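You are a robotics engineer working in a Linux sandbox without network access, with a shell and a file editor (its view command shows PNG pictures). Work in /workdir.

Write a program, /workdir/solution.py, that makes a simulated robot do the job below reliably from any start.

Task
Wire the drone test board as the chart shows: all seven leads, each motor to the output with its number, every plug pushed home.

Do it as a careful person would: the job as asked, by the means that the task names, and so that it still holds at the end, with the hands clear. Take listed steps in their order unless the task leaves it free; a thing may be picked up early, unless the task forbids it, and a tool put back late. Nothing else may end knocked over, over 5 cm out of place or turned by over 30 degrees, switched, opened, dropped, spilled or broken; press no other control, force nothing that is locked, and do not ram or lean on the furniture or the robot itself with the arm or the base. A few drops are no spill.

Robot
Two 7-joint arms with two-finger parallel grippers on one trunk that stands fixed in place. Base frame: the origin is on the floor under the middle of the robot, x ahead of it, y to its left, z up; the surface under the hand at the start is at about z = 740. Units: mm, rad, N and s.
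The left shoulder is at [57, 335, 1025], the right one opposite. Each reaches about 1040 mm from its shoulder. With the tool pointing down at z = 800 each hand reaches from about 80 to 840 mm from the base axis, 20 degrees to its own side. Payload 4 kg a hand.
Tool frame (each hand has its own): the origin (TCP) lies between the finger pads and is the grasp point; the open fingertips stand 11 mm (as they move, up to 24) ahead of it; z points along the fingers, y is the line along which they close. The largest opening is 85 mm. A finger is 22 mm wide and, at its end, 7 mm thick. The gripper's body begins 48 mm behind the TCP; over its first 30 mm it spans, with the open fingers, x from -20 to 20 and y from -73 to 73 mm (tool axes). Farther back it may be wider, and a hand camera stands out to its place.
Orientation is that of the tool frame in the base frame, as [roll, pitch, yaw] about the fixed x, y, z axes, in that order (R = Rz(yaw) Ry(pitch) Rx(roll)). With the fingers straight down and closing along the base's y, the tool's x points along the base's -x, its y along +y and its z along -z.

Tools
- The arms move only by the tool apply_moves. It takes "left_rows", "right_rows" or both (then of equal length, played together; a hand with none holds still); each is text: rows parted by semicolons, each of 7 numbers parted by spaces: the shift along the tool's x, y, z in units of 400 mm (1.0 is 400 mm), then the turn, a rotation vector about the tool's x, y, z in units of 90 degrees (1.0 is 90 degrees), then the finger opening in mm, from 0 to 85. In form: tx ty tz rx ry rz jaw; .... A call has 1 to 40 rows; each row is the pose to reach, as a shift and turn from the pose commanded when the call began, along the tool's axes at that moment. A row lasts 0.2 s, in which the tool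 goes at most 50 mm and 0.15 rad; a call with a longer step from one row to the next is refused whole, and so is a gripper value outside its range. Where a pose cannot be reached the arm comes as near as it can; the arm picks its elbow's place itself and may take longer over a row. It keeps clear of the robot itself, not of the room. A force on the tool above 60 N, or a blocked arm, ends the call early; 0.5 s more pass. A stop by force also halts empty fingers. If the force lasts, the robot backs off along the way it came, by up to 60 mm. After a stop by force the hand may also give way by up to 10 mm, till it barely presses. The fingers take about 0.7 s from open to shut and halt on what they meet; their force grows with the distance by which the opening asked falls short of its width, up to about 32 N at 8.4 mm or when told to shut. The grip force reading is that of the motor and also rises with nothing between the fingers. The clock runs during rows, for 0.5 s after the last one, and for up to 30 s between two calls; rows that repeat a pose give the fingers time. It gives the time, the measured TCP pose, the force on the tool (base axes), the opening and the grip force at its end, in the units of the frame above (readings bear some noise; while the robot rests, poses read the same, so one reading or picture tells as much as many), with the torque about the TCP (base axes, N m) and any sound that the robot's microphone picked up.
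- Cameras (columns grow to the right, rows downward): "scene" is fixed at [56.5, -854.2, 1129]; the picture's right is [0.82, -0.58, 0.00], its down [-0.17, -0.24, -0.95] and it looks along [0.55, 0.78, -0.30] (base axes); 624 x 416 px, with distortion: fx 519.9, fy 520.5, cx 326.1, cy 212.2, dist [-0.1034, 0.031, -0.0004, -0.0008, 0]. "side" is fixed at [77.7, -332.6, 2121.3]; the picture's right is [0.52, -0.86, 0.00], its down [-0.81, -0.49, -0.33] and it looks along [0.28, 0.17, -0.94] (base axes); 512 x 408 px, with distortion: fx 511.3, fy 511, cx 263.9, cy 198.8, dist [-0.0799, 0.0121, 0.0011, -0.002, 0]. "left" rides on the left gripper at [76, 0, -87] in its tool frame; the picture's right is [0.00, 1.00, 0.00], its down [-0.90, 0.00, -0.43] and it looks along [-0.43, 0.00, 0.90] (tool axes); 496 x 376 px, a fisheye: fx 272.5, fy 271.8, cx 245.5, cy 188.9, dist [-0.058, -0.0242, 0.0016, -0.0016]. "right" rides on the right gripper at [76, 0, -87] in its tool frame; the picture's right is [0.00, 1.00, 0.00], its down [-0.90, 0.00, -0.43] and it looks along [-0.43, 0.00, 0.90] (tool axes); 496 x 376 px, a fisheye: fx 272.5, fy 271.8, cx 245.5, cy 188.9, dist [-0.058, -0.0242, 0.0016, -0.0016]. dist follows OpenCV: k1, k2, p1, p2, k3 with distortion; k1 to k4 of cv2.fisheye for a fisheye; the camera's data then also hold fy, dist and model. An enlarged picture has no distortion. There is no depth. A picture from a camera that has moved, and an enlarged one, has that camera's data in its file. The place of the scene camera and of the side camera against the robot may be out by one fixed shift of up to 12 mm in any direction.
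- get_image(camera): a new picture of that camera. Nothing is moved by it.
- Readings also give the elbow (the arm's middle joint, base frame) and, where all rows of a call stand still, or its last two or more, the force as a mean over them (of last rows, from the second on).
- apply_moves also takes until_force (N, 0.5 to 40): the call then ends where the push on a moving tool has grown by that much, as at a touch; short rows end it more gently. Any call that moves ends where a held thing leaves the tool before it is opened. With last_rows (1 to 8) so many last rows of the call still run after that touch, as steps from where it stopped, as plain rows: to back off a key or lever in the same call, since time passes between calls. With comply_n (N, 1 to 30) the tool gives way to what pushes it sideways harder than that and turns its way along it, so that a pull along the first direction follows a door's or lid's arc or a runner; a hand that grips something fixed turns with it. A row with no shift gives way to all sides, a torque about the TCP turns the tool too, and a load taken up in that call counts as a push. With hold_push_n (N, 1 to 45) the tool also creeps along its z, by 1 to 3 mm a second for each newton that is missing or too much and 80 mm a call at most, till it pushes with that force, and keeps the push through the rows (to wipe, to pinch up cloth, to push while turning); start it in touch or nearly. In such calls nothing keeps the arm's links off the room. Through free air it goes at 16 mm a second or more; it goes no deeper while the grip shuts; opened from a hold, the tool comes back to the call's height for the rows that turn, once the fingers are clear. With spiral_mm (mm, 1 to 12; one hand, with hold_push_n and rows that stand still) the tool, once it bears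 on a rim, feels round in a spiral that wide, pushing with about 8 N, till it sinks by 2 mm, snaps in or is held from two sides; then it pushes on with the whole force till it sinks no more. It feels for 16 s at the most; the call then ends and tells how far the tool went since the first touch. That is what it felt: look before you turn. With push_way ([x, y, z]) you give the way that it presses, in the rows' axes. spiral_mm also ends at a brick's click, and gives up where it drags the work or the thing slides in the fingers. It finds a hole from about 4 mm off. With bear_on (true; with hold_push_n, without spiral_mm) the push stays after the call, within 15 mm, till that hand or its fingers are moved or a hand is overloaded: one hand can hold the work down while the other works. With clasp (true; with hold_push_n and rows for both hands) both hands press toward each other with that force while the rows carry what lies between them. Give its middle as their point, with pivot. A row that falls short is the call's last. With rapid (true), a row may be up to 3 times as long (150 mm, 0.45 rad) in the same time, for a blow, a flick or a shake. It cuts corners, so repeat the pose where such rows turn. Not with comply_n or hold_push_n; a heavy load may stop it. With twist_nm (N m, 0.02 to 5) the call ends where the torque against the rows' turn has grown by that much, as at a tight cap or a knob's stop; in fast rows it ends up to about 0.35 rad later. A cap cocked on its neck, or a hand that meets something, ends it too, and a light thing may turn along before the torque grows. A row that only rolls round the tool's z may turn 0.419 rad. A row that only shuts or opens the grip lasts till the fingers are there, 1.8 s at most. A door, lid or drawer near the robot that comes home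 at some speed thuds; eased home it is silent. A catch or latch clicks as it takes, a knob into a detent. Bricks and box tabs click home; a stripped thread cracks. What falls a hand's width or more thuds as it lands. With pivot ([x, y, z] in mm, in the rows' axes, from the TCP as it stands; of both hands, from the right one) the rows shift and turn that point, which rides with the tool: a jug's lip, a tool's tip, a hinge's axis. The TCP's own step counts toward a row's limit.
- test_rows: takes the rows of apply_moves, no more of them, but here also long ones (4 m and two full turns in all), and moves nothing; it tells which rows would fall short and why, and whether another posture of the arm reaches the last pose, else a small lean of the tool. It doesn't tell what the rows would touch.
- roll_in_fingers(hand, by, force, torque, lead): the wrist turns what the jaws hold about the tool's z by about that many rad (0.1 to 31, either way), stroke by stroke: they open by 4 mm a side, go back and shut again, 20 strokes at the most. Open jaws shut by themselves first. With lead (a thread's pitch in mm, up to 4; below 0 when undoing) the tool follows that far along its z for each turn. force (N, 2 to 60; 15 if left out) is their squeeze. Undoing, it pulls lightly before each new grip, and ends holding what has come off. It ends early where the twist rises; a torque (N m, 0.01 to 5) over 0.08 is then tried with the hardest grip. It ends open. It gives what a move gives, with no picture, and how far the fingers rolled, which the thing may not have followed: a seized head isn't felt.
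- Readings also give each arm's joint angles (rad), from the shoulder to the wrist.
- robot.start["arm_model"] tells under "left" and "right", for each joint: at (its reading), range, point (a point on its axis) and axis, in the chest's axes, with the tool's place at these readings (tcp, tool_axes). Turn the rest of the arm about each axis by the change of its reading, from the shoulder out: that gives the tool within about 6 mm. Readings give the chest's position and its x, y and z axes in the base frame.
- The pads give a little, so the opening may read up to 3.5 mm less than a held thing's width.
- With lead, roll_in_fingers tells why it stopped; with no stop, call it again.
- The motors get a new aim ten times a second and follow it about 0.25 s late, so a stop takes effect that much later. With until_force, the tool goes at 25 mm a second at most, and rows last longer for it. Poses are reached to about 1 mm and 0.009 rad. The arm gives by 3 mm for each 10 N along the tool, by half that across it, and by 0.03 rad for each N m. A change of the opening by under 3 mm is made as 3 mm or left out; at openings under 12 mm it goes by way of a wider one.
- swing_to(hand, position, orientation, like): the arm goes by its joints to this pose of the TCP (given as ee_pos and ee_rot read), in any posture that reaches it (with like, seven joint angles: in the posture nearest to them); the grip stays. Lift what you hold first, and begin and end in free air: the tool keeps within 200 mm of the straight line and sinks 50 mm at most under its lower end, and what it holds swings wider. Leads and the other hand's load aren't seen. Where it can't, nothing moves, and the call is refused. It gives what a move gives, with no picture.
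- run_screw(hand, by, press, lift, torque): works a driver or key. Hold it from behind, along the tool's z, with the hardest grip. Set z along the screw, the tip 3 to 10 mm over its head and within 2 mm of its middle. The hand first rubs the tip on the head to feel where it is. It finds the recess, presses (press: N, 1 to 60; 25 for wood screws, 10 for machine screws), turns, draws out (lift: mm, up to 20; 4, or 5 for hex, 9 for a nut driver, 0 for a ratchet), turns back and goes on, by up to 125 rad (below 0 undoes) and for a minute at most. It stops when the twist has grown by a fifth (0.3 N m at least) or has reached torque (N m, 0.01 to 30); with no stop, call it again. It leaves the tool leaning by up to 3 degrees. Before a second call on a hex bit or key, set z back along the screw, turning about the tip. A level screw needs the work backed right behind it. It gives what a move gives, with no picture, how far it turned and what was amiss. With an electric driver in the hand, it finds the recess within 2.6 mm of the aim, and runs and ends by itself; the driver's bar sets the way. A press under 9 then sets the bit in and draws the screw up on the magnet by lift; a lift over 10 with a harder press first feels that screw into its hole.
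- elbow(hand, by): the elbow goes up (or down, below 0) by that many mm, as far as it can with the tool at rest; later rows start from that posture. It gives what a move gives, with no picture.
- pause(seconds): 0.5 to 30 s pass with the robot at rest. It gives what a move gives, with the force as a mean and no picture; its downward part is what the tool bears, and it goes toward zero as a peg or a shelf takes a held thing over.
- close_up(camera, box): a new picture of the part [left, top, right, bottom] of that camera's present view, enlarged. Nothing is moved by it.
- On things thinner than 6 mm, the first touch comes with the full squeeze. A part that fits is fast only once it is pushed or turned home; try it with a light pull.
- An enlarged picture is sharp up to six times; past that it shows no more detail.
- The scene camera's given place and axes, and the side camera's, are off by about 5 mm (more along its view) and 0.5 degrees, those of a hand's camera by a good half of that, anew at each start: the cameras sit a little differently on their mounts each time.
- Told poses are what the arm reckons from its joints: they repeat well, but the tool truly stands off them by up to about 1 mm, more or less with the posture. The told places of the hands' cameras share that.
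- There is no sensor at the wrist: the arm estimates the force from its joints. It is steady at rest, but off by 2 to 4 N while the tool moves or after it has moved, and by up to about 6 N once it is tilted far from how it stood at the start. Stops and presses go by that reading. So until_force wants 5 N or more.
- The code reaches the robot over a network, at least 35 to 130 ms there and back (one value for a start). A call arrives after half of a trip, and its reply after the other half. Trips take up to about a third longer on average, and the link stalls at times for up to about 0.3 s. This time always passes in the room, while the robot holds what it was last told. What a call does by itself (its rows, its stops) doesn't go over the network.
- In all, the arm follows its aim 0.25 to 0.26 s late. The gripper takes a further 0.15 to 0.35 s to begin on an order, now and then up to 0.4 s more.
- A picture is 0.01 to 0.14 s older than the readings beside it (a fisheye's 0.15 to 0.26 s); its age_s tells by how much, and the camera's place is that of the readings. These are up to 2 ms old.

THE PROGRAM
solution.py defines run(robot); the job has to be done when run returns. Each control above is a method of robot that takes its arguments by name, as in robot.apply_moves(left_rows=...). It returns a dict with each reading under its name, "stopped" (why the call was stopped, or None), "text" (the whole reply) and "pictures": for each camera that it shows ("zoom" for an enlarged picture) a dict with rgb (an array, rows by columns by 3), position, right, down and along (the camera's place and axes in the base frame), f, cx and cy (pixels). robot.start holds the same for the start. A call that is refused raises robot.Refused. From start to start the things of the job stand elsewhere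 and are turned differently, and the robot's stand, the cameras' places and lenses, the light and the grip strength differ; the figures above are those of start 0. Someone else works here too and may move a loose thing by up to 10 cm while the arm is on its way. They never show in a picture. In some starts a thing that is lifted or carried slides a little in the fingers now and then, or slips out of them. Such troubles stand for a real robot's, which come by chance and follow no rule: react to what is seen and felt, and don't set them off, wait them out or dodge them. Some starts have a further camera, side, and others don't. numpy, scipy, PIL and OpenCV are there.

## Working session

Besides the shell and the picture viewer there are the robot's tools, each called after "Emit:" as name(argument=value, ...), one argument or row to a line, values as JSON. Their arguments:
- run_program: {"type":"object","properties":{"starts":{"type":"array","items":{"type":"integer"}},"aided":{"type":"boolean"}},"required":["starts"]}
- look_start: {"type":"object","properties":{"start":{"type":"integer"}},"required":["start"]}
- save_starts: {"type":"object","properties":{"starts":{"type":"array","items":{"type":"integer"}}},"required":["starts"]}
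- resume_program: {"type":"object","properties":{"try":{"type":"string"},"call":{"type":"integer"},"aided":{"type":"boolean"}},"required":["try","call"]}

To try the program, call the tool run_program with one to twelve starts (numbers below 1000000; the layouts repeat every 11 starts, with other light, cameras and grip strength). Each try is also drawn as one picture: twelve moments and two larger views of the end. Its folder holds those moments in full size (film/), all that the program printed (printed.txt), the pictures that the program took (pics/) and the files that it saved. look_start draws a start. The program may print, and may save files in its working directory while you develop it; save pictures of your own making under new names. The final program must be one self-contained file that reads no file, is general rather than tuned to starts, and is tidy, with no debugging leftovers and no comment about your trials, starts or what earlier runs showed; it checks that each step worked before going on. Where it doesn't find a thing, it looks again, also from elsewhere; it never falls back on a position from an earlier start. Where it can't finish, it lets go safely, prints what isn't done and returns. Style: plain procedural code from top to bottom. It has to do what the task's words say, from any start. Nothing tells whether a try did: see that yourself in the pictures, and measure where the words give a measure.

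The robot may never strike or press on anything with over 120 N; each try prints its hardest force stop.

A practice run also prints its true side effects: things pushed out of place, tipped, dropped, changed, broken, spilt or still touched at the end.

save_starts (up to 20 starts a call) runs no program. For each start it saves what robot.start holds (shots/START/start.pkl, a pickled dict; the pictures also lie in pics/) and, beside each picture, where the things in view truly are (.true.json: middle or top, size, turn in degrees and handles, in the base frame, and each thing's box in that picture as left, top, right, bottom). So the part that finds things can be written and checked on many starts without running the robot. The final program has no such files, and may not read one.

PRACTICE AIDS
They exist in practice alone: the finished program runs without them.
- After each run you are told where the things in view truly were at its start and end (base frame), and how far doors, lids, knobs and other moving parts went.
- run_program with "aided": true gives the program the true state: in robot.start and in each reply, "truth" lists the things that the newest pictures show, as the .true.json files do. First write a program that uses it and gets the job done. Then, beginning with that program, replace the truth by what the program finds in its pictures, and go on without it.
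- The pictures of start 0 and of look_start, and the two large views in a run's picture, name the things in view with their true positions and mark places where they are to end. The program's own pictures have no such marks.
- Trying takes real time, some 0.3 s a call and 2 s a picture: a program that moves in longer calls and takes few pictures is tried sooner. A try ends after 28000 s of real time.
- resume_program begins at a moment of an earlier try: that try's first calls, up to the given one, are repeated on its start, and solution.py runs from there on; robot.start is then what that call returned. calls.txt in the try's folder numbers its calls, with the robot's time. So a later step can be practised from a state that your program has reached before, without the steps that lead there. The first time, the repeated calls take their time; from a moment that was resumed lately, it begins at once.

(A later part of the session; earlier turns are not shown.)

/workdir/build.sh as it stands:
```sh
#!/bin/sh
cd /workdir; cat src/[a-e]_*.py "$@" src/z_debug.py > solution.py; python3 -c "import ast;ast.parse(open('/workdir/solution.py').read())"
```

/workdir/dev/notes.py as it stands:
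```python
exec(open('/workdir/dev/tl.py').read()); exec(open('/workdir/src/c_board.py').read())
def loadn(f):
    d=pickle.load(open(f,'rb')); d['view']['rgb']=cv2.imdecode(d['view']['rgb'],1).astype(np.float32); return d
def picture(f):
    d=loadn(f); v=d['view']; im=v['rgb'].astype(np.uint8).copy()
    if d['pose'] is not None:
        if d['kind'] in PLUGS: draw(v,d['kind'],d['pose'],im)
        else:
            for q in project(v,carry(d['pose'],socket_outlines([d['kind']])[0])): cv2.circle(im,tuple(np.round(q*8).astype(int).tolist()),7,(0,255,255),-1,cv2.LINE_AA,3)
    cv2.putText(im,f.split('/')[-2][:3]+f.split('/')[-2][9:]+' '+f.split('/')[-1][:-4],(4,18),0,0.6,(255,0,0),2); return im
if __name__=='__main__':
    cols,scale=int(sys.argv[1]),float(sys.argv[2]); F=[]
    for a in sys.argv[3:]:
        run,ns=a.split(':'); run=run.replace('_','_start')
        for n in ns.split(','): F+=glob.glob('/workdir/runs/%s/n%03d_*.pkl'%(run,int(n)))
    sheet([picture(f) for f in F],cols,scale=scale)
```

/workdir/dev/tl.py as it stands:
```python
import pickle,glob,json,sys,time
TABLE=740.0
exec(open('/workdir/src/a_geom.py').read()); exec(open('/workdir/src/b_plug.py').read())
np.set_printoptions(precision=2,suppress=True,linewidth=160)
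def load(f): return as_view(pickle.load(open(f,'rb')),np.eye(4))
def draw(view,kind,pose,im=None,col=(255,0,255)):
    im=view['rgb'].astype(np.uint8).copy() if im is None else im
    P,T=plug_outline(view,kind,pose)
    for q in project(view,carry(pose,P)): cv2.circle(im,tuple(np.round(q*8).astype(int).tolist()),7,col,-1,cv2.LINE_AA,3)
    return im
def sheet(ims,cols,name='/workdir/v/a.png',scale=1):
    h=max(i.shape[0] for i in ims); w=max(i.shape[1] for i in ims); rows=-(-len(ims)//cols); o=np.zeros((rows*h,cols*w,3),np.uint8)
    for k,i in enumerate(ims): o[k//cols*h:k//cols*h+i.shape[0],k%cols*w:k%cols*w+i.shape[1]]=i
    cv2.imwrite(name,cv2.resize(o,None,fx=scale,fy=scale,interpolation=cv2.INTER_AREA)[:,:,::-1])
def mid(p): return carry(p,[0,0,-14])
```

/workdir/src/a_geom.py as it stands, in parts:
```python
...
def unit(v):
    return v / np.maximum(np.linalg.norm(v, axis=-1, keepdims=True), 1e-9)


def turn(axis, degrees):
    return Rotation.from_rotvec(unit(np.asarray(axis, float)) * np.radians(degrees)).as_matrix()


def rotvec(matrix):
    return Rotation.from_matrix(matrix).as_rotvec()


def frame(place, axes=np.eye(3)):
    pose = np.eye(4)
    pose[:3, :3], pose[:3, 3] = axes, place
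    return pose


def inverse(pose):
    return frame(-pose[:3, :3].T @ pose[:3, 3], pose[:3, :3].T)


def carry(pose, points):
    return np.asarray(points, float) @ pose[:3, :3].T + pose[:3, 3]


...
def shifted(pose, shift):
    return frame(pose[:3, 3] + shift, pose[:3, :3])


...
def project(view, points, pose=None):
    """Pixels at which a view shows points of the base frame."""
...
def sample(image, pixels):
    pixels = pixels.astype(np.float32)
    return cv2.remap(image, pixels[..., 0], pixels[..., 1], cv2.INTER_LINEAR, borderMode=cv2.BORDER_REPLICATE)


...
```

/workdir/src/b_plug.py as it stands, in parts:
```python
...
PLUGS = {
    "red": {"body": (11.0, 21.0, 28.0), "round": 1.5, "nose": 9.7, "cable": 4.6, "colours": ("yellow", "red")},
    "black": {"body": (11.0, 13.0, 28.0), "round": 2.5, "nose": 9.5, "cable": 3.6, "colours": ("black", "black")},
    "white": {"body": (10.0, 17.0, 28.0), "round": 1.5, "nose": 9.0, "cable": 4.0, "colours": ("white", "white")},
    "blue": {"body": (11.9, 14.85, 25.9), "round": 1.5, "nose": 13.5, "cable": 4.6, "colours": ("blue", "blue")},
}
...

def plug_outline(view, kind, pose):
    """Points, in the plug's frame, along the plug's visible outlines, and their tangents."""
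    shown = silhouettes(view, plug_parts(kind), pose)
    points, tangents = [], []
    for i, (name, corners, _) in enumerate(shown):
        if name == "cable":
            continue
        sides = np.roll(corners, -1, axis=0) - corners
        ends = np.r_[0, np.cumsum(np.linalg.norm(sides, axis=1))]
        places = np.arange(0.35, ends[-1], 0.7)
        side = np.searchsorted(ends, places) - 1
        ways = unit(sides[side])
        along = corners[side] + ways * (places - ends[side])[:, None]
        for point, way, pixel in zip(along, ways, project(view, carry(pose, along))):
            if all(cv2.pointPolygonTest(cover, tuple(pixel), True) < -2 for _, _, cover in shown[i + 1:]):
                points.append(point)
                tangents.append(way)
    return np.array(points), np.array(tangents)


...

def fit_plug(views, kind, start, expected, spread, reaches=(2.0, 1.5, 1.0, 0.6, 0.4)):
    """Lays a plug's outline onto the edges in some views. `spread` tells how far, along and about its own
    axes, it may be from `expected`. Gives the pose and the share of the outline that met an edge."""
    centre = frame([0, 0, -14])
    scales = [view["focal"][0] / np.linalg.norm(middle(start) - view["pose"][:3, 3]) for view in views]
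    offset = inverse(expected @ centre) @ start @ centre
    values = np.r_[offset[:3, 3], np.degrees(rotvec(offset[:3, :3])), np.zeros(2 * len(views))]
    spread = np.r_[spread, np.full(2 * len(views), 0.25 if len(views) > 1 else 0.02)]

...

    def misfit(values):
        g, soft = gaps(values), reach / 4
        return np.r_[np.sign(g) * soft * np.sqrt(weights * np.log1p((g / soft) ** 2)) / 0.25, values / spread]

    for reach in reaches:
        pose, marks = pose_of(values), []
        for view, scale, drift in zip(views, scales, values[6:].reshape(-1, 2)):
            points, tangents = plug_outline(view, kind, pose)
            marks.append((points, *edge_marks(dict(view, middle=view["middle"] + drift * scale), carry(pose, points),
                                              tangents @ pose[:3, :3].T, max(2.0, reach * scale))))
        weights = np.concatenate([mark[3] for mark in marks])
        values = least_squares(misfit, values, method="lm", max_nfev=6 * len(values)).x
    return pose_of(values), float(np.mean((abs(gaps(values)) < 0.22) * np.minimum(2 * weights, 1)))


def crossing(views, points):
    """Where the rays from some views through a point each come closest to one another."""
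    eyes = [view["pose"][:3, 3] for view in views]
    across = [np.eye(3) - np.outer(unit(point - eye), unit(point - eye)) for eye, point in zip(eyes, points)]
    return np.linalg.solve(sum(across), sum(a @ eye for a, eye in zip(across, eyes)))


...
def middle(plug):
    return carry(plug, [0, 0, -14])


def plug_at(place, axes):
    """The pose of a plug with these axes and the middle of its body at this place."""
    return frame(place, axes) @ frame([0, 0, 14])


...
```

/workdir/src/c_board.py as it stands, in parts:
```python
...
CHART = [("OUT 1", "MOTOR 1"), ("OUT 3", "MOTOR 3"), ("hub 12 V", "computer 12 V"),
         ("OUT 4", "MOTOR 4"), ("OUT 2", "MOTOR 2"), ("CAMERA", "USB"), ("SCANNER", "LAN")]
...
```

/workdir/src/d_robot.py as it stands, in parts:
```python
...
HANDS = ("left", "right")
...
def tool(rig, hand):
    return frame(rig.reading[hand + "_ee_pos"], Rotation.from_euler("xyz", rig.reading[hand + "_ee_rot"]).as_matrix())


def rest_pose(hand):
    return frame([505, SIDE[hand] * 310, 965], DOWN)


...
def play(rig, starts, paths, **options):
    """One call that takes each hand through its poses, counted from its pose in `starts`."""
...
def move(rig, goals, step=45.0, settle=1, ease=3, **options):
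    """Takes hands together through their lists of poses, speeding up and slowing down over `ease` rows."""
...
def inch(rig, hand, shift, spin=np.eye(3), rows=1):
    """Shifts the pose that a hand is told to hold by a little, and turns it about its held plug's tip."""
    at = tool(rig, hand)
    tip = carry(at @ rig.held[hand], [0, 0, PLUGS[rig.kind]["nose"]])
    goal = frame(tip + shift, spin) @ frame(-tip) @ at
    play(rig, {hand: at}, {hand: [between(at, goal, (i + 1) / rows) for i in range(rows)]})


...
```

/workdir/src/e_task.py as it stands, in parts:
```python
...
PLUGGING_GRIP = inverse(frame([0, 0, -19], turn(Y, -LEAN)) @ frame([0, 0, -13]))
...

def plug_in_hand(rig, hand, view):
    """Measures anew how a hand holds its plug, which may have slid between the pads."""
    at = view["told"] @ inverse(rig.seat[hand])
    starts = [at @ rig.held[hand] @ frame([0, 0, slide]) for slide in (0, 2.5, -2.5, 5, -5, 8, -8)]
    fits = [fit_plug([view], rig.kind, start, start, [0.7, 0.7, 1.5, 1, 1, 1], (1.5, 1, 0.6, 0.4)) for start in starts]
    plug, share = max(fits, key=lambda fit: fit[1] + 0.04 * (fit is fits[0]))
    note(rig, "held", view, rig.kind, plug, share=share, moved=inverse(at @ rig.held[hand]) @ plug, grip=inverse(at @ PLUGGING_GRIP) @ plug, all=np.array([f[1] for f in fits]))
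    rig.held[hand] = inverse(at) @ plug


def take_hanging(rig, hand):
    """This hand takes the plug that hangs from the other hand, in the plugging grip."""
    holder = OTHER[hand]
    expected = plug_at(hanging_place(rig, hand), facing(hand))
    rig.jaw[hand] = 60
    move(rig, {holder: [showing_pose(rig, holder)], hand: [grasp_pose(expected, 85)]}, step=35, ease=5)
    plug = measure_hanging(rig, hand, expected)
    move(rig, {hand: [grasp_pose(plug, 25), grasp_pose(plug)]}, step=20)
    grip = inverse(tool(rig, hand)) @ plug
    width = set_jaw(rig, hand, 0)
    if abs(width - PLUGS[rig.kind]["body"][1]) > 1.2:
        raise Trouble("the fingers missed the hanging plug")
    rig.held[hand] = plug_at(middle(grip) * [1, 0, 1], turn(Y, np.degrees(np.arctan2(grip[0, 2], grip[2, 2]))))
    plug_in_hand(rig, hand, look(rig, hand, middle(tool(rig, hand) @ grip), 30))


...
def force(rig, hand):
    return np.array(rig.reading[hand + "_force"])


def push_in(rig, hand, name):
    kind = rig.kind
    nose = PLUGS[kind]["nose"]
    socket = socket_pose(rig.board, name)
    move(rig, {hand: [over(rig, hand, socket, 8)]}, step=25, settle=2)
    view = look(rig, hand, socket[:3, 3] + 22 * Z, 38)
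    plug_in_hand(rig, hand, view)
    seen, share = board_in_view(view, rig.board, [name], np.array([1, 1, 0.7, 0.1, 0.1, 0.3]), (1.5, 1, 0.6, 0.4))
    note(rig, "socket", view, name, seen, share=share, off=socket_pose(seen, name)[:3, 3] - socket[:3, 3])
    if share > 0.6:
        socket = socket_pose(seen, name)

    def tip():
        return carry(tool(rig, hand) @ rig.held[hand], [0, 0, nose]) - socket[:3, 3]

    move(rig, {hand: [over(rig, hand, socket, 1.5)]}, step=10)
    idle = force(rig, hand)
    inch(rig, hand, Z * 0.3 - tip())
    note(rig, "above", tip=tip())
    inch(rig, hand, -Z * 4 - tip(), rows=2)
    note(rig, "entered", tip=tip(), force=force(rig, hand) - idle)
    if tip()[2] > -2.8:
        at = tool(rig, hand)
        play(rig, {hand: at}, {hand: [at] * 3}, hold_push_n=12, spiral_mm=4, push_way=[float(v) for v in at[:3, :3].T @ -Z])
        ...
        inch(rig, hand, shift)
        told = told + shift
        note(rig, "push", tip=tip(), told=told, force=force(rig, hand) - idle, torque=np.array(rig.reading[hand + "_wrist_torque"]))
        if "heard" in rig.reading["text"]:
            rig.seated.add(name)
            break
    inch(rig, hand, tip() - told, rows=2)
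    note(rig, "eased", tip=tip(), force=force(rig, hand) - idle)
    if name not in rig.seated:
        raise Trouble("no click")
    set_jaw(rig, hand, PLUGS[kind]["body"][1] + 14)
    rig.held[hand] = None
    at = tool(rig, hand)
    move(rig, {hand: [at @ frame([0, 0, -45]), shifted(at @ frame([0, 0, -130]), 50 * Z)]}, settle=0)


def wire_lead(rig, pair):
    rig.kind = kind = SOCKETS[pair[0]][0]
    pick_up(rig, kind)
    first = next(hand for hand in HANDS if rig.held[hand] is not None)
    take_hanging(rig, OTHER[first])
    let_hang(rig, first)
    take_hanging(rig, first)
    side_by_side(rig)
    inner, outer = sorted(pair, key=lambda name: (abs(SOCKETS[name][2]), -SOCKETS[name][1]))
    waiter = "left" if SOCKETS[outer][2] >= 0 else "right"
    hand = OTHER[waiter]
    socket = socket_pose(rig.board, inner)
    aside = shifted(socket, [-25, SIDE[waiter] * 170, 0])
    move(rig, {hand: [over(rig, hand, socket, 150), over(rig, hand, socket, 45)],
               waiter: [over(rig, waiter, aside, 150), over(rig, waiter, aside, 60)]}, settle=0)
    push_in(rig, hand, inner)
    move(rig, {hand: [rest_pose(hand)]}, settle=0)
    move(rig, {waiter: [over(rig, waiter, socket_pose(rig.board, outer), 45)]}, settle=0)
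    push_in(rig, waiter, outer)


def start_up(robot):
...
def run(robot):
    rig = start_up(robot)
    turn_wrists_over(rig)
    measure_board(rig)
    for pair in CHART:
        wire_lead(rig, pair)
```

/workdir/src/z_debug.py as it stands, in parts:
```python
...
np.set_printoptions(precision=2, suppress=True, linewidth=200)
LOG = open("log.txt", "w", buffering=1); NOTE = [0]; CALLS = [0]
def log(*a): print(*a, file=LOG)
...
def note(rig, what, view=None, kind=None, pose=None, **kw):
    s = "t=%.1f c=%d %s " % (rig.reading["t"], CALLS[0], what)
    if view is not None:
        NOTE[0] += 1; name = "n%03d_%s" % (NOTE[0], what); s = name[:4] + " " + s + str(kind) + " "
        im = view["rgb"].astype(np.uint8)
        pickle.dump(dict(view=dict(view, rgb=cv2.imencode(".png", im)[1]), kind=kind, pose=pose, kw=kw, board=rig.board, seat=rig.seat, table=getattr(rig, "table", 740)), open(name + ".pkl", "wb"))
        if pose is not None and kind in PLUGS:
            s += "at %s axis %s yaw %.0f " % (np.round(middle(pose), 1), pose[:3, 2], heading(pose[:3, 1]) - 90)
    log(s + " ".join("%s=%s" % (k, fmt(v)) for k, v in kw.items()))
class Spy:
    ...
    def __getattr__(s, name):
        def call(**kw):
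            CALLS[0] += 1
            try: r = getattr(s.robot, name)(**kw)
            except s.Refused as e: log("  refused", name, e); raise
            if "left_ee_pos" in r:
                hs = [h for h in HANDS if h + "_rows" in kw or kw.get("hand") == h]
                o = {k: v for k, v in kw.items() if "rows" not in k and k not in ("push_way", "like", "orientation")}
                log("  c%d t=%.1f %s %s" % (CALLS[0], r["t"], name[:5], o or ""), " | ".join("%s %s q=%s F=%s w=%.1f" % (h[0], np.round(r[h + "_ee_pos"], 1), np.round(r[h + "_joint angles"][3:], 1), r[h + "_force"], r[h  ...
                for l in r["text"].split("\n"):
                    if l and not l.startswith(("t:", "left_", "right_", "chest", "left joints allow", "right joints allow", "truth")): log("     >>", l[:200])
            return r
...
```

View /workdir/v/a.png

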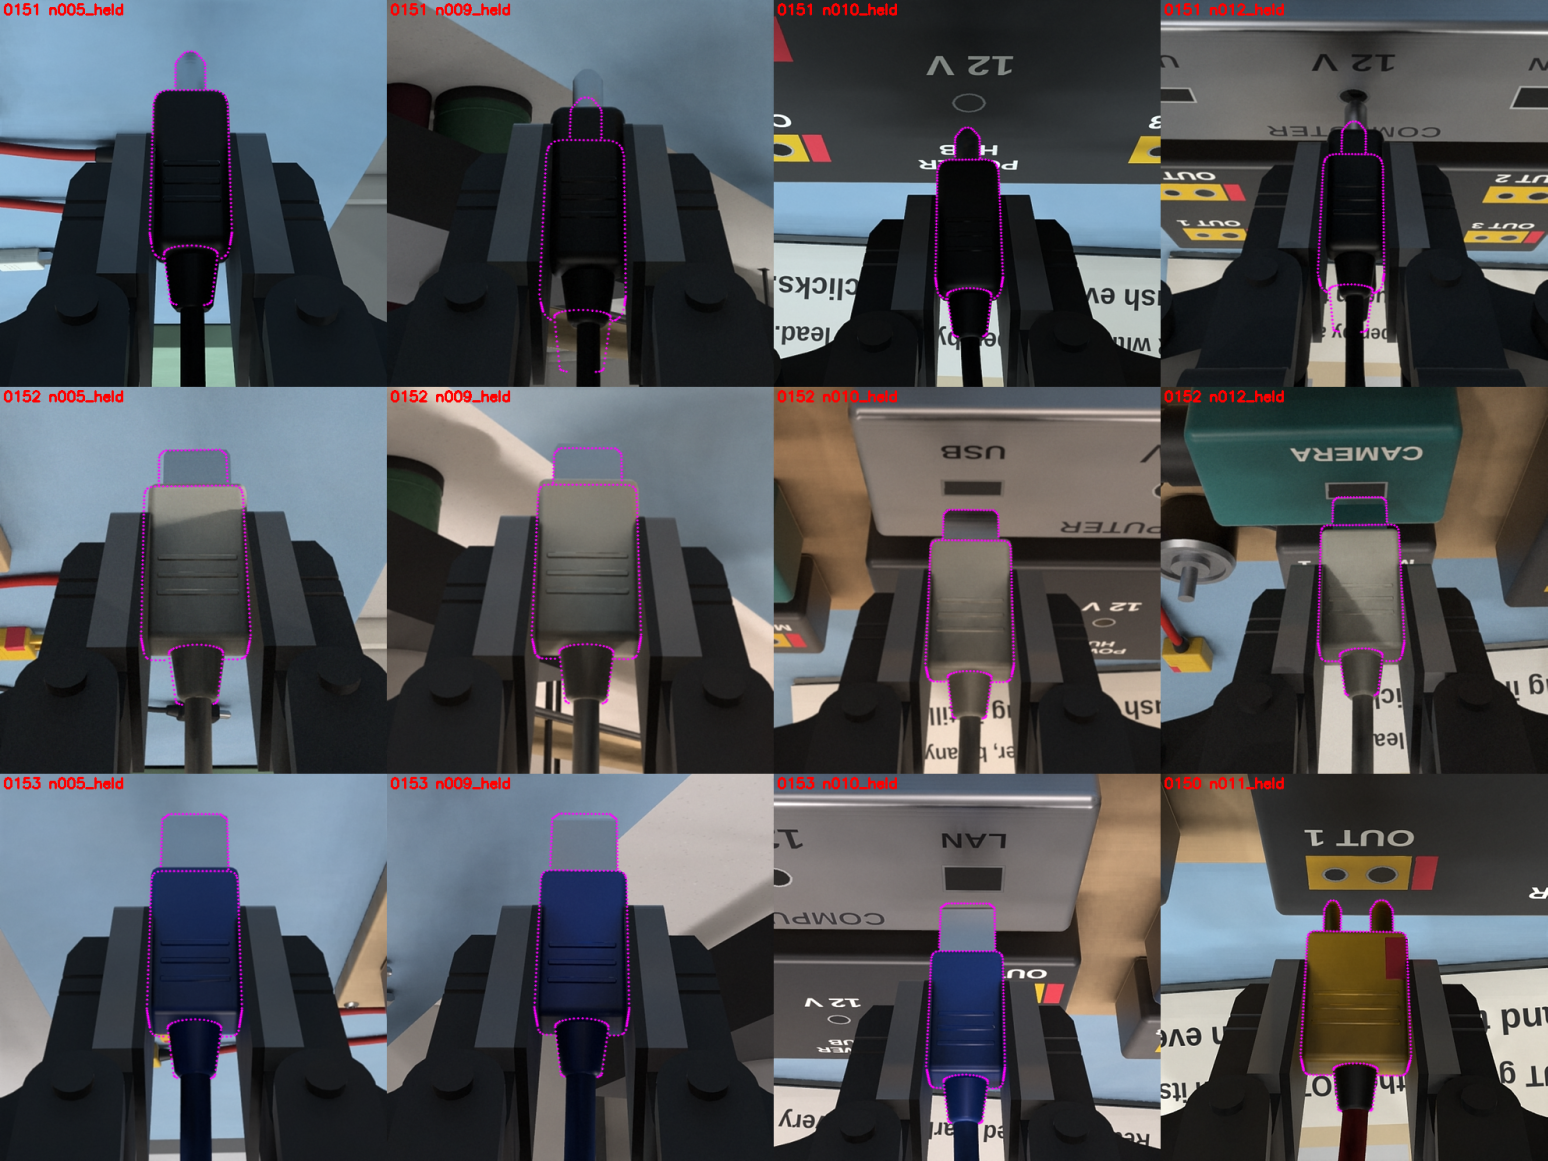

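```bash
cd /workdir && python3 - <<'E'
s=open('src/b_plug.py').read()
s=s.replace('''def plug_outline(view, kind, pose):
    """Points, in the plug's frame, along the plug's visible outlines, and their tangents."""''','''def plug_outline(view, kind, pose, held=False):
    """Points, in the plug's frame, along its visible outlines, and their tangents; of a held plug,
    not those beside the finger pads."""''')
s=s.replace('''            if all(cv2.pointPolygonTest(cover''','''            if held and name == "body" and point[2] < -6 and abs(point[1]) > PLUGS[kind]["body"][1] / 2 - 1.5:
                continue
            if all(cv2.pointPolygonTest(cover''')
s=s.replace("reaches=(2.0, 1.5, 1.0, 0.6, 0.4)):","reaches=(2.0, 1.5, 1.0, 0.6, 0.4), held=False):").replace("points, tangents = plug_outline(view, kind, pose)\n            marks","points, tangents = plug_outline(view, kind, pose, held)\n            marks")
s=s.replace('''def crossing(''','''def search_held(view, kind, expected):
    """Poses near an expected one, slid and tilted between the pads, whose outlines lie best on edges."""
    points, tangents = plug_outline(view, kind, expected, held=True)
    sight = middle(expected) - view["pose"][:3, 3]
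    scale, sight = view["focal"][0] / np.linalg.norm(sight), unit(sight)
    soft = cv2.GaussianBlur(16 * np.sqrt(view["rgb"]), (0, 0), 0.3 * scale)
    slopes = [cv2.Sobel(soft, cv2.CV_32F, dx, 1 - dx) * scale / 8 for dx in (1, 0)]
    way = unit(project(view, carry(expected, points + 0.2 * tangents)) - project(view, carry(expected, points)))
    depths, slides = np.meshgrid(np.arange(-8, 8.1, 2), np.arange(-11, 11.1, 0.4))
    shifts = depths.reshape(-1, 1) * sight + slides.reshape(-1, 1) * np.cross(sight, expected[:3, 1])
    found = []
    for degrees in np.arange(-30, 30.1, 1.5):
        pose = plug_at(middle(expected), expected[:3, :3] @ turn(Y, degrees))
        pixels = project(view, carry(pose, points) + shifts[:, None])
        across, down = (sample(slope, pixels) for slope in slopes)
        over = np.sum((across * way[:, 1:] - down * way[:, :1]) ** 2, axis=2)
        along = np.sum((across * way[:, :1] + down * way[:, 1:]) ** 2, axis=2)
        scores = np.mean(np.tanh(np.sqrt(np.maximum(over - 2 * along, 0)) / 40), axis=1)
        scores -= 0.003 * abs(degrees) + 0.006 * np.linalg.norm(shifts, axis=1)
        found.append((scores.max(), shifted(pose, shifts[scores.argmax()])))
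    return [pose for _, pose in sorted(found, key=lambda f: -f[0])]


def crossing(''')
open('src/b_plug.py','w').write(s)
E
cat > dev/t7.py <<'E'
exec(open('/workdir/dev/notes.py').read().split("if __name__")[0])
LEAN=32.0; G=inverse(frame([0,0,-19],turn(Y,-LEAN))@frame([0,0,-13]))
def six(p): return np.r_[middle(p)-[0,0,-14],np.degrees(rotvec(p[:3,:3]))]
ims=[]
for f in sorted(sum([glob.glob('/workdir/runs/%s_start*/n*_held.pkl'%r) for r in sys.argv[1:]],[])):
    n=loadn(f); v=n['view']; kind=n['kind']; at=v['told']@inverse(n['seat']['left']); e=at@G
    t=time.time(); C=search_held(v,kind,e); t1=time.time()-t
    fits=[fit_plug([v],kind,c,c,[2,0.7,2,1,3,1],(1.0,0.7,0.5,0.4),held=True) for c in C[:4]]
    p,s=max(fits,key=lambda f:f[1])
    print(f[14:33],kind,'coarse',six(inverse(e)@C[0])[[0,2,4]],'fit',six(inverse(e)@p),'%.2f'%s,'others',[ (round(float(six(inverse(e)@q)[4]),1),round(z,2)) for q,z in fits],'%.1f %.1f'%(t1,time.time()-t))
    im=v['rgb'].astype(np.uint8).copy(); draw(v,kind,p,im); ims.append(im[:,100:400])
sheet(ims,8,scale=0.62)
E
python3 dev/t7.py 015
```

```text
015_start0/n005_hel red coarse [0.08 0.18 0.  ] fit [-0.58 -0.29  0.36  0.39  0.97  0.11] 0.91 others [(0.9, 0.91), (1.0, 0.91), (1.0, 0.91), (1.2, 0.91)] 0.4 0.5
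015_start0/n010_hel red coarse [-0.25 -0.55 -3.  ] fit [-0.75  0.52 -0.21 -0.75  0.17 -0.01] 0.44 others [(-2.1, 0.37), (0.2, 0.44), (-3.3, 0.33), (-1.7, 0.32)] 0.4 0.5
015_start0/n011_hel red coarse [-1.77  0.96  1.5 ] fit [-0.26 -0.22  0.24 -0.2   1.06  0.34] 0.88 others [(1.1, 0.88), (1.2, 0.79), (0.9, 0.88), (-2.3, 0.85)] 0.3 0.5
015_start0/n013_hel red coarse [-0.25 -0.55  0.  ] fit [ 0.15  0.08 -0.34 -0.33 -2.47 -0.37] 0.42 others [(0.1, 0.35), (0.4, 0.39), (-0.1, 0.4), (-2.5, 0.42)] 0.3 0.5
015_start1/n005_hel black coarse [0.24 0.55 1.5 ] fit [ 1.17  0.14  0.31 -0.2   0.33  0.04] 0.92 others [(0.0, 0.92), (-0.3, 0.9), (0.3, 0.92), (1.2, 0.81)] 0.3 0.4
015_start1/n009_hel black coarse [ 6.66 -4.78 -9.  ] fit [  7.76   0.27  -5.17   0.77 -10.31  -0.07] 0.44 others [(-10.0, 0.43), (-8.4, 0.35), (-10.3, 0.44), (-5.1, 0.41)] 0.2 0.4
015_start1/n010_hel black coarse [-1.6   1.34  4.5 ] fit [ 1.12  0.11  0.46  0.16  0.05 -0.14] 0.90 others [(2.3, 0.84), (-0.3, 0.9), (-0.4, 0.89), (0.0, 0.9)] 0.2 0.4
015_start1/n012_hel black coarse [-0.55 -1.29  0.  ] fit [-0.91  0.51 -1.1   0.03 -2.   -0.13] 0.48 others [(-2.0, 0.48), (-1.9, 0.42), (-4.7, 0.43), (-10.5, 0.48)] 0.2 0.4
015_start2/n005_hel white coarse [  1.95 -10.3    0.  ] fit [  4.19  -0.29 -10.9   -0.5   -2.45   0.08] 0.55 others [(-0.8, 0.47), (-0.8, 0.5), (-2.5, 0.55), (-2.7, 0.53)] 0.3 0.5
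015_start2/n009_hel white coarse [0.23 0.55 3.  ] fit [ 0.15  0.17  0.96 -0.31  6.95 -0.05] 0.71 others [(4.5, 0.7), (4.3, 0.7), (5.2, 0.7), (6.9, 0.71)] 0.3 0.5
015_start2/n010_hel white coarse [-1.45  1.7   3.  ] fit [-0.93  0.11  1.17 -0.15  3.55  0.17] 0.89 others [(0.1, 0.82), (-0.4, 0.83), (-0.1, 0.83), (3.6, 0.89)] 0.3 0.5
015_start2/n012_hel white coarse [ 7.54 -2.73  0.  ] fit [ 7.15  0.3  -2.79  0.05  4.65 -0.19] 0.49 others [(2.1, 0.48), (-3.1, 0.44), (4.8, 0.46), (4.6, 0.49)] 0.3 0.5
015_start3/n005_hel blue coarse [ 0.08  0.19 -1.5 ] fit [ 1.9   0.42 -0.2  -0.39 -5.89 -0.03] 0.88 others [(-2.5, 0.45), (-5.7, 0.87), (-5.9, 0.88), (1.2, 0.77)] 0.3 0.5
015_start3/n009_hel blue coarse [-0.08 -0.19  3.  ] fit [ 1.03  0.48 -0.3  -0.4  -6.53  0.02] 0.82 others [(2.8, 0.75), (2.2, 0.72), (4.2, 0.39), (-6.5, 0.82)] 0.3 0.5
015_start3/n010_hel blue coarse [-0.08 -0.19 -1.5 ] fit [ 1.58  0.49 -0.54 -0.22 -6.37 -0.04] 0.79 others [(-2.1, 0.34), (-4.8, 0.51), (-0.5, 0.68), (-6.4, 0.79)] 0.3 0.5
015_start3/n012_hel blue coarse [0.08 0.19 3.  ] fit [ 0.07  0.46  0.33 -0.07  3.5   0.15] 0.90 others [(3.5, 0.9), (-3.7, 0.86), (-1.2, 0.83), (3.8, 0.87)] 0.3 0.5
```

View /workdir/v/a.png

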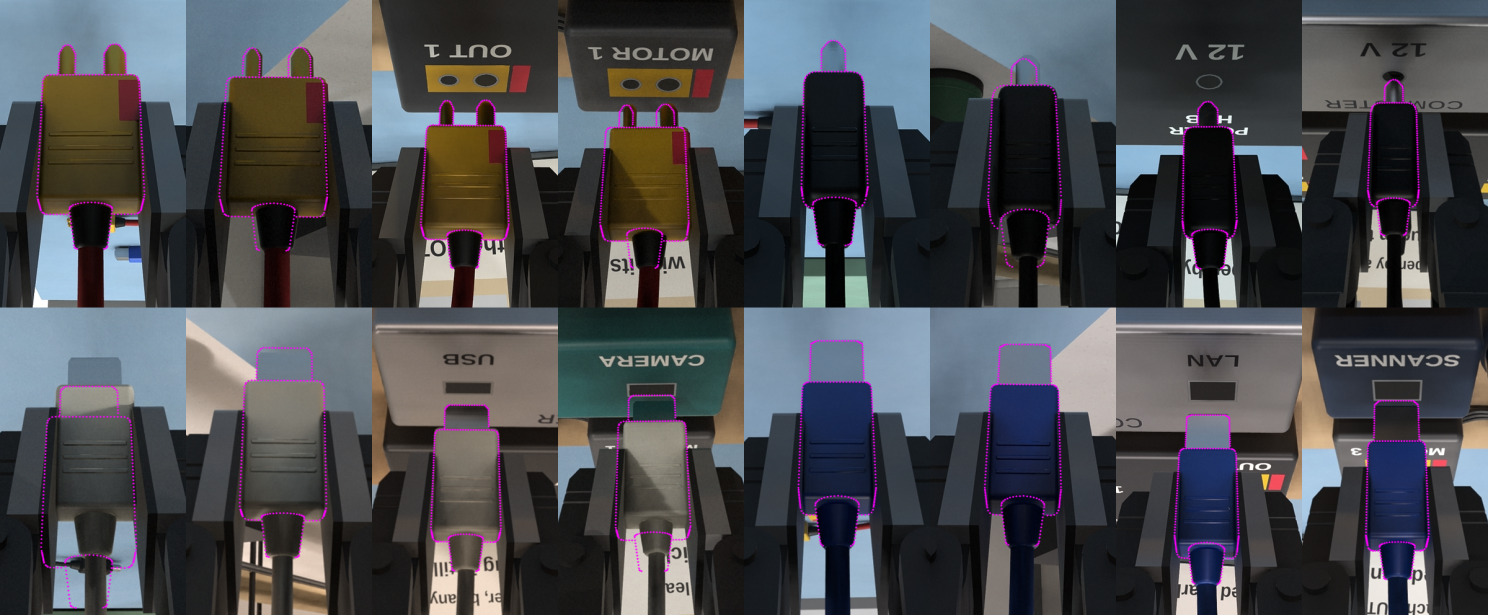

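```bash
cd /workdir && python3 - <<'E'
s=open('src/b_plug.py').read()
s=s.replace('''    depths, slides = np.meshgrid(np.arange(-8, 8.1, 2), np.arange(-11, 11.1, 0.4))
    shifts = depths.reshape(-1, 1) * sight + slides.reshape(-1, 1) * np.cross(sight, expected[:3, 1])
    found = []
    for degrees in np.arange(-30, 30.1, 1.5):''','''    shifts = np.mgrid[-7.5:7.6:2.5, -2.4:2.5:0.6, -11:11.1:0.5].reshape(3, -1).T
    shifts = shifts @ np.array([sight, expected[:3, 1], np.cross(sight, expected[:3, 1])])
    found = []
    for degrees in np.arange(-24, 25, 3):''')
s=s.replace('''    points, tangents = plug_outline(view, kind, expected, held=True)
''','''    points, tangents = (values[::2] for values in plug_outline(view, kind, expected, held=True))
''')
open('src/b_plug.py','w').write(s)
E
sed -i 's/\[2,0.7,2,1,3,1\]/[1,0.7,1,1,1,1]/' dev/t7.py; python3 dev/t7.py 015
```

```text
015_start0/n005_hel red coarse [-0.  0.  0.] fit [ 0.24 -0.27  0.14  0.4  -1.68  0.02] 0.96 others [(0.6, 0.91), (1.7, 0.9), (-1.7, 0.96), (5.0, 0.79)] 0.4 0.6
015_start0/n010_hel red coarse [-2.49  0.57  3.  ] fit [-0.13  1.22 -0.39 -0.58 -1.63  0.19] 0.87 others [(2.1, 0.84), (0.5, 0.87), (6.0, 0.77), (-1.6, 0.87)] 0.4 0.6
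015_start0/n011_hel red coarse [-2.31  0.97  3.  ] fit [-0.32 -0.22  0.27 -0.18  0.81  0.3 ] 0.87 others [(1.9, 0.86), (5.1, 0.66), (0.8, 0.87), (-2.8, 0.85)] 0.4 0.6
015_start0/n013_hel red coarse [-0.2  -0.46  0.  ] fit [-0.44  1.22 -0.18 -0.13  0.02  0.13] 0.89 others [(0.0, 0.89), (1.7, 0.83), (4.7, 0.83), (-1.9, 0.87)] 0.4 0.6
015_start1/n005_hel black coarse [ 2.49 -0.52  0.  ] fit [ 3.32  0.09 -0.73 -0.28 -2.23  0.05] 0.91 others [(-0.3, 0.87), (2.3, 0.79), (6.2, 0.76), (-2.2, 0.91)] 0.3 0.4
015_start1/n009_hel black coarse [-2.89 -0.4   0.  ] fit [-1.69  0.86 -0.68  0.21 -1.62  0.05] 0.82 others [(-0.2, 0.8), (2.6, 0.68), (-1.6, 0.82), (6.0, 0.46)] 0.3 0.4
015_start1/n010_hel black coarse [0.39 0.92 0.  ] fit [ 1.15  0.11  0.45  0.17 -0.06 -0.13] 0.90 others [(-0.1, 0.9), (2.2, 0.77), (6.0, 0.79), (8.9, 0.68)] 0.3 0.4
015_start1/n012_hel black coarse [-2.89 -0.4   3.  ] fit [-2.02  0.79 -0.48 -0.39 -1.9   0.04] 0.74 others [(3.0, 0.73), (-0.1, 0.7), (5.9, 0.66), (-1.9, 0.74)] 0.3 0.4
015_start2/n005_hel white coarse [-2.69  0.11  0.  ] fit [-0.67  1.1  -0.57 -0.49 -1.79 -0.12] 0.86 others [(0.1, 0.76), (3.1, 0.82), (5.1, 0.78), (-1.8, 0.86)] 0.3 0.5
015_start2/n009_hel white coarse [0.39 0.92 6.  ] fit [ 0.29  0.17  0.9  -0.31  6.33 -0.07] 0.71 others [(6.3, 0.71), (3.6, 0.7), (-0.0, 0.69), (8.8, 0.7)] 0.4 0.5
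015_start2/n010_hel white coarse [-1.91  1.89  3.  ] fit [-1.66  0.11  1.49 -0.15  5.06  0.09] 0.85 others [(3.3, 0.79), (-0.1, 0.83), (5.1, 0.85), (-1.7, 0.83)] 0.4 0.5
015_start2/n012_hel white coarse [-3.74  3.87  0.  ] fit [-0.98  1.09  2.7   0.1  -3.17 -0.21] 0.91 others [(-1.2, 0.88), (-3.2, 0.91), (2.1, 0.68), (6.4, 0.76)] 0.3 0.5
015_start3/n005_hel blue coarse [-2.12  1.41  0.  ] fit [ 2.16  0.42 -0.31 -0.39 -6.13 -0.09] 0.89 others [(-0.5, 0.74), (-2.9, 0.82), (3.2, 0.73), (-6.1, 0.89)] 0.4 0.5
015_start3/n009_hel blue coarse [-0.19 -0.46  0.  ] fit [ 0.78  0.49 -0.21 -0.37 -6.2   0.01] 0.81 others [(0.2, 0.71), (-6.2, 0.81), (3.0, 0.64), (5.4, 0.75)] 0.3 0.5
015_start3/n010_hel blue coarse [-0. -0. -3.] fit [ 0.34  0.49 -0.04 -0.22 -3.85 -0.19] 0.88 others [(-3.9, 0.88), (-1.5, 0.72), (-6.1, 0.84), (3.0, 0.72)] 0.4 0.5
015_start3/n012_hel blue coarse [0. 0. 0.] fit [-1.51  0.47  1.11 -0.07  7.3   0.04] 0.85 others [(-0.6, 0.84), (-2.5, 0.76), (3.6, 0.82), (7.3, 0.85)] 0.4 0.5
```

```bash
cd /workdir && python3 - <<'E'
s=open('src/b_plug.py').read()
a=s.index('def search_held'); b=s.index('def crossing')
s=s[:a]+'''def search_held(view, kind, expected):
    """The pose near an expected one, slid between the pads, whose outline lies best on edges."""
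    points, tangents = plug_outline(view, kind, expected, held=True)
    scale = view["focal"][0] / np.linalg.norm(middle(expected) - view["pose"][:3, 3])
    soft = cv2.GaussianBlur(16 * np.sqrt(view["rgb"]), (0, 0), 0.35 * scale)
    way = unit(project(view, carry(expected, points + 0.2 * tangents)) - project(view, carry(expected, points)))
    shifts = np.mgrid[0:1, -2.4:2.5:0.3, -13:13.1:0.3].reshape(3, -1).T
    pixels = project(view, carry(expected, points + shifts[:, None]))
    across, down = (sample(cv2.Sobel(soft, cv2.CV_32F, dx, 1 - dx) * scale / 8, pixels) for dx in (1, 0))
    over = np.sum((across * way[:, 1:] - down * way[:, :1]) ** 2, axis=2)
    along = np.sum((across * way[:, :1] + down * way[:, 1:]) ** 2, axis=2)
    scores = np.mean(np.tanh(np.sqrt(np.maximum(over - 2 * along, 0)) / 40), axis=1) - 0.006 * abs(shifts[:, 2])
    return expected @ frame(shifts[scores.argmax()])


'''+s[b:]
open('src/b_plug.py','w').write(s)

s=open('src/e_task.py').read()
a=s.index('def plug_in_hand'); b=s.index('def take_hanging')
s=s[:a]+'''def plug_in_hand(rig, hand, view):
    """Measures anew how a hand holds its plug, which may have slid between the pads."""
    at = view["told"] @ inverse(rig.seat[hand])
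    rough = search_held(view, rig.kind, at @ rig.held[hand])
    plug, share = fit_plug([view], rig.kind, rough, rough, [0.15, 0.7, 1, 0.5, 0.15, 0.3], (1, 0.7, 0.5, 0.4), held=True)
    note(rig, "held", view, rig.kind, plug, share=share, moved=inverse(at @ rig.held[hand]) @ plug, grip=inverse(at @ PLUGGING_GRIP) @ plug)
    rig.held[hand] = inverse(at) @ plug


'''+s[b:]
a=s.index('    move(rig, {hand: [over(rig, hand, socket, 1.5)]}'); b=s.index('    if name not in rig.seated')
s=s[:a]+'''    move(rig, {hand: [over(rig, hand, socket, 2)]}, step=10)
    idle = force(rig, hand)
    inch(rig, hand, Z * 0.5 - tip())
    note(rig, "above", tip=tip())
    shift, felt = -Z * 8 - tip(), False
    for step in range(16):
        inch(rig, hand, shift, rows=2)
        push = force(rig, hand) - idle
        note(rig, "push", tip=tip(), force=push)
        if "snap" in rig.reading["text"]:
            rig.seated.add(name)
            break
        if push[2] > 36:
            break
        if push[2] > 9 and tip()[2] > -3.2 and not felt:
            felt = True
            at = tool(rig, hand)
            play(rig, {hand: at}, {hand: [at] * 3}, hold_push_n=12, spiral_mm=4, push_way=[float(v) for v in at[:3, :3].T @ -Z])
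            push = force(rig, hand) - idle
            note(rig, "spiral", tip=tip(), force=push)
        shift = 0.2 * push * [1, 1, 0] - 4.5 * Z
    for _ in range(3):
        push = force(rig, hand) - idle
        if push[2] > 5:
            inch(rig, hand, push * [0.2, 0.2, 0.7] + [0.08 * push[2], 0, 0], rows=2)
    note(rig, "eased", tip=tip(), force=force(rig, hand) - idle)
'''+s[b:]
s=s.replace("over(rig, hand, socket, 8)]}, step=25","over(rig, hand, socket, 12)]}, step=25").replace("socket[:3, 3] + 22 * Z, 38)","socket[:3, 3] + 25 * Z, 40)")
s=s.replace('''    push_in(rig, waiter, outer)
''','''    push_in(rig, waiter, outer)
    note(rig, "done " + str(pair))
''')
s=s.replace('''    for pair in CHART:
        wire_lead(rig, pair)
''','''    for pair in CHART:
        wire_lead(rig, pair)
    move(rig, {hand: [rest_pose(hand)] for hand in HANDS})
''')
open('src/e_task.py','w').write(s)

s=open('src/z_debug.py').read()
s=s.replace('''    log(s + " ".join(''','''            T = [t for t in TRUTH[0] if "plug" in t["name"] and np.linalg.norm(t["centre"] - middle(pose)) < 14]
            if T: s += "TRUE %s tilt %s/%.0f " % (np.round(carry(inverse(pose), T[0]["centre"]) + [0, 0, 13], 1), T[0].get("tilt"), np.degrees(np.arccos(abs(pose[2, 2]))))
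    log(s + " ".join(''')
s=s.replace("CALLS = [0]","CALLS = [0]; TRUTH = [[]]").replace('''            if "left_ee_pos" in r:''','''            if r.get("truth"): TRUTH[0] = r["truth"]
            if "left_ee_pos" in r:''')
open('src/z_debug.py','w').write(s)
E
./build.sh; cat > dev/t7.py <<'E'
exec(open('/workdir/dev/notes.py').read().split("if __name__")[0])
LEAN=32.0; G=inverse(frame([0,0,-19],turn(Y,-LEAN))@frame([0,0,-13]))
def six(p): return np.r_[middle(p)-[0,0,-14],np.degrees(rotvec(p[:3,:3]))]
for f in sorted(sum([glob.glob('/workdir/runs/%s_start*/n*_held.pkl'%r) for r in sys.argv[1:]],[])):
    n=loadn(f); v=n['view']; kind=n['kind']; at=v['told']@inverse(n['seat']['left']); e=at@G
    t=time.time(); c=search_held(v,kind,e)
    p,s=fit_plug([v],kind,c,c,[0.15,0.7,1,0.5,0.15,0.3],(1.0,0.7,0.5,0.4),held=True)
    print(f[14:33],kind,'coarse',six(inverse(e)@c)[:3],'fit',six(inverse(e)@p),'%.2f %.1f'%(s,time.time()-t))
E
python3 dev/t7.py 015
```

```text
015_start0/n005_hel red coarse [ 0.  -0.3  0.2] fit [-0.03 -0.28  0.17  0.38  0.02  0.02] 0.93 0.1
015_start0/n010_hel red coarse [ 0.   1.2 -0.7] fit [-0.08  1.27 -0.54 -0.39 -0.03  0.06] 0.87 0.1
015_start0/n011_hel red coarse [ 0.  -0.  -0.1] fit [ 0.02 -0.22  0.16 -0.18  0.03  0.06] 0.84 0.1
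015_start0/n013_hel red coarse [ 0.   1.2 -0.4] fit [-0.06  1.24 -0.39 -0.11 -0.01  0.04] 0.90 0.1
015_start1/n005_hel black coarse [-0.   0.   0.8] fit [ 0.1   0.13  0.92 -0.26  0.05  0.  ] 0.77 0.1
015_start1/n009_hel black coarse [-0.   0.9 -1.6] fit [-0.05  0.89 -1.72  0.16 -0.02 -0.  ] 0.72 0.1
015_start1/n010_hel black coarse [0.  0.  0.8] fit [ 0.08  0.09  1.03  0.04  0.05 -0.01] 0.80 0.1
015_start1/n012_hel black coarse [ 0.   0.9 -1.3] fit [-0.06  0.87 -1.66 -0.02 -0.03  0.  ] 0.66 0.1
015_start2/n005_hel white coarse [ 0.   1.2 -1.3] fit [-0.03  1.13 -1.48 -0.31  0.04  0.03] 0.76 0.1
015_start2/n009_hel white coarse [0.  0.3 1.1] fit [ 0.07  0.14  1.29 -0.11  0.01 -0.01] 0.61 0.1
015_start2/n010_hel white coarse [0.  0.3 1.1] fit [ 0.09  0.12  1.07 -0.13  0.06 -0.01] 0.79 0.1
015_start2/n012_hel white coarse [0.  0.9 2.3] fit [-0.11  1.06  1.94  0.07 -0.05 -0.  ] 0.70 0.1
015_start3/n005_hel blue coarse [-0.   0.6  0.2] fit [ 0.04  0.44  0.48 -0.32 -0.    0.02] 0.73 0.1
015_start3/n009_hel blue coarse [-0.   0.3 -0.4] fit [-0.01  0.49 -0.15 -0.33  0.01  0.02] 0.69 0.1
015_start3/n010_hel blue coarse [-0.   0.6 -0.4] fit [ 0.    0.48 -0.05 -0.21  0.02 -0.01] 0.75 0.1
015_start3/n012_hel blue coarse [-0.   0.3  0.2] fit [ 0.05  0.46  0.39 -0.13  0.02  0.01] 0.73 0.1
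```

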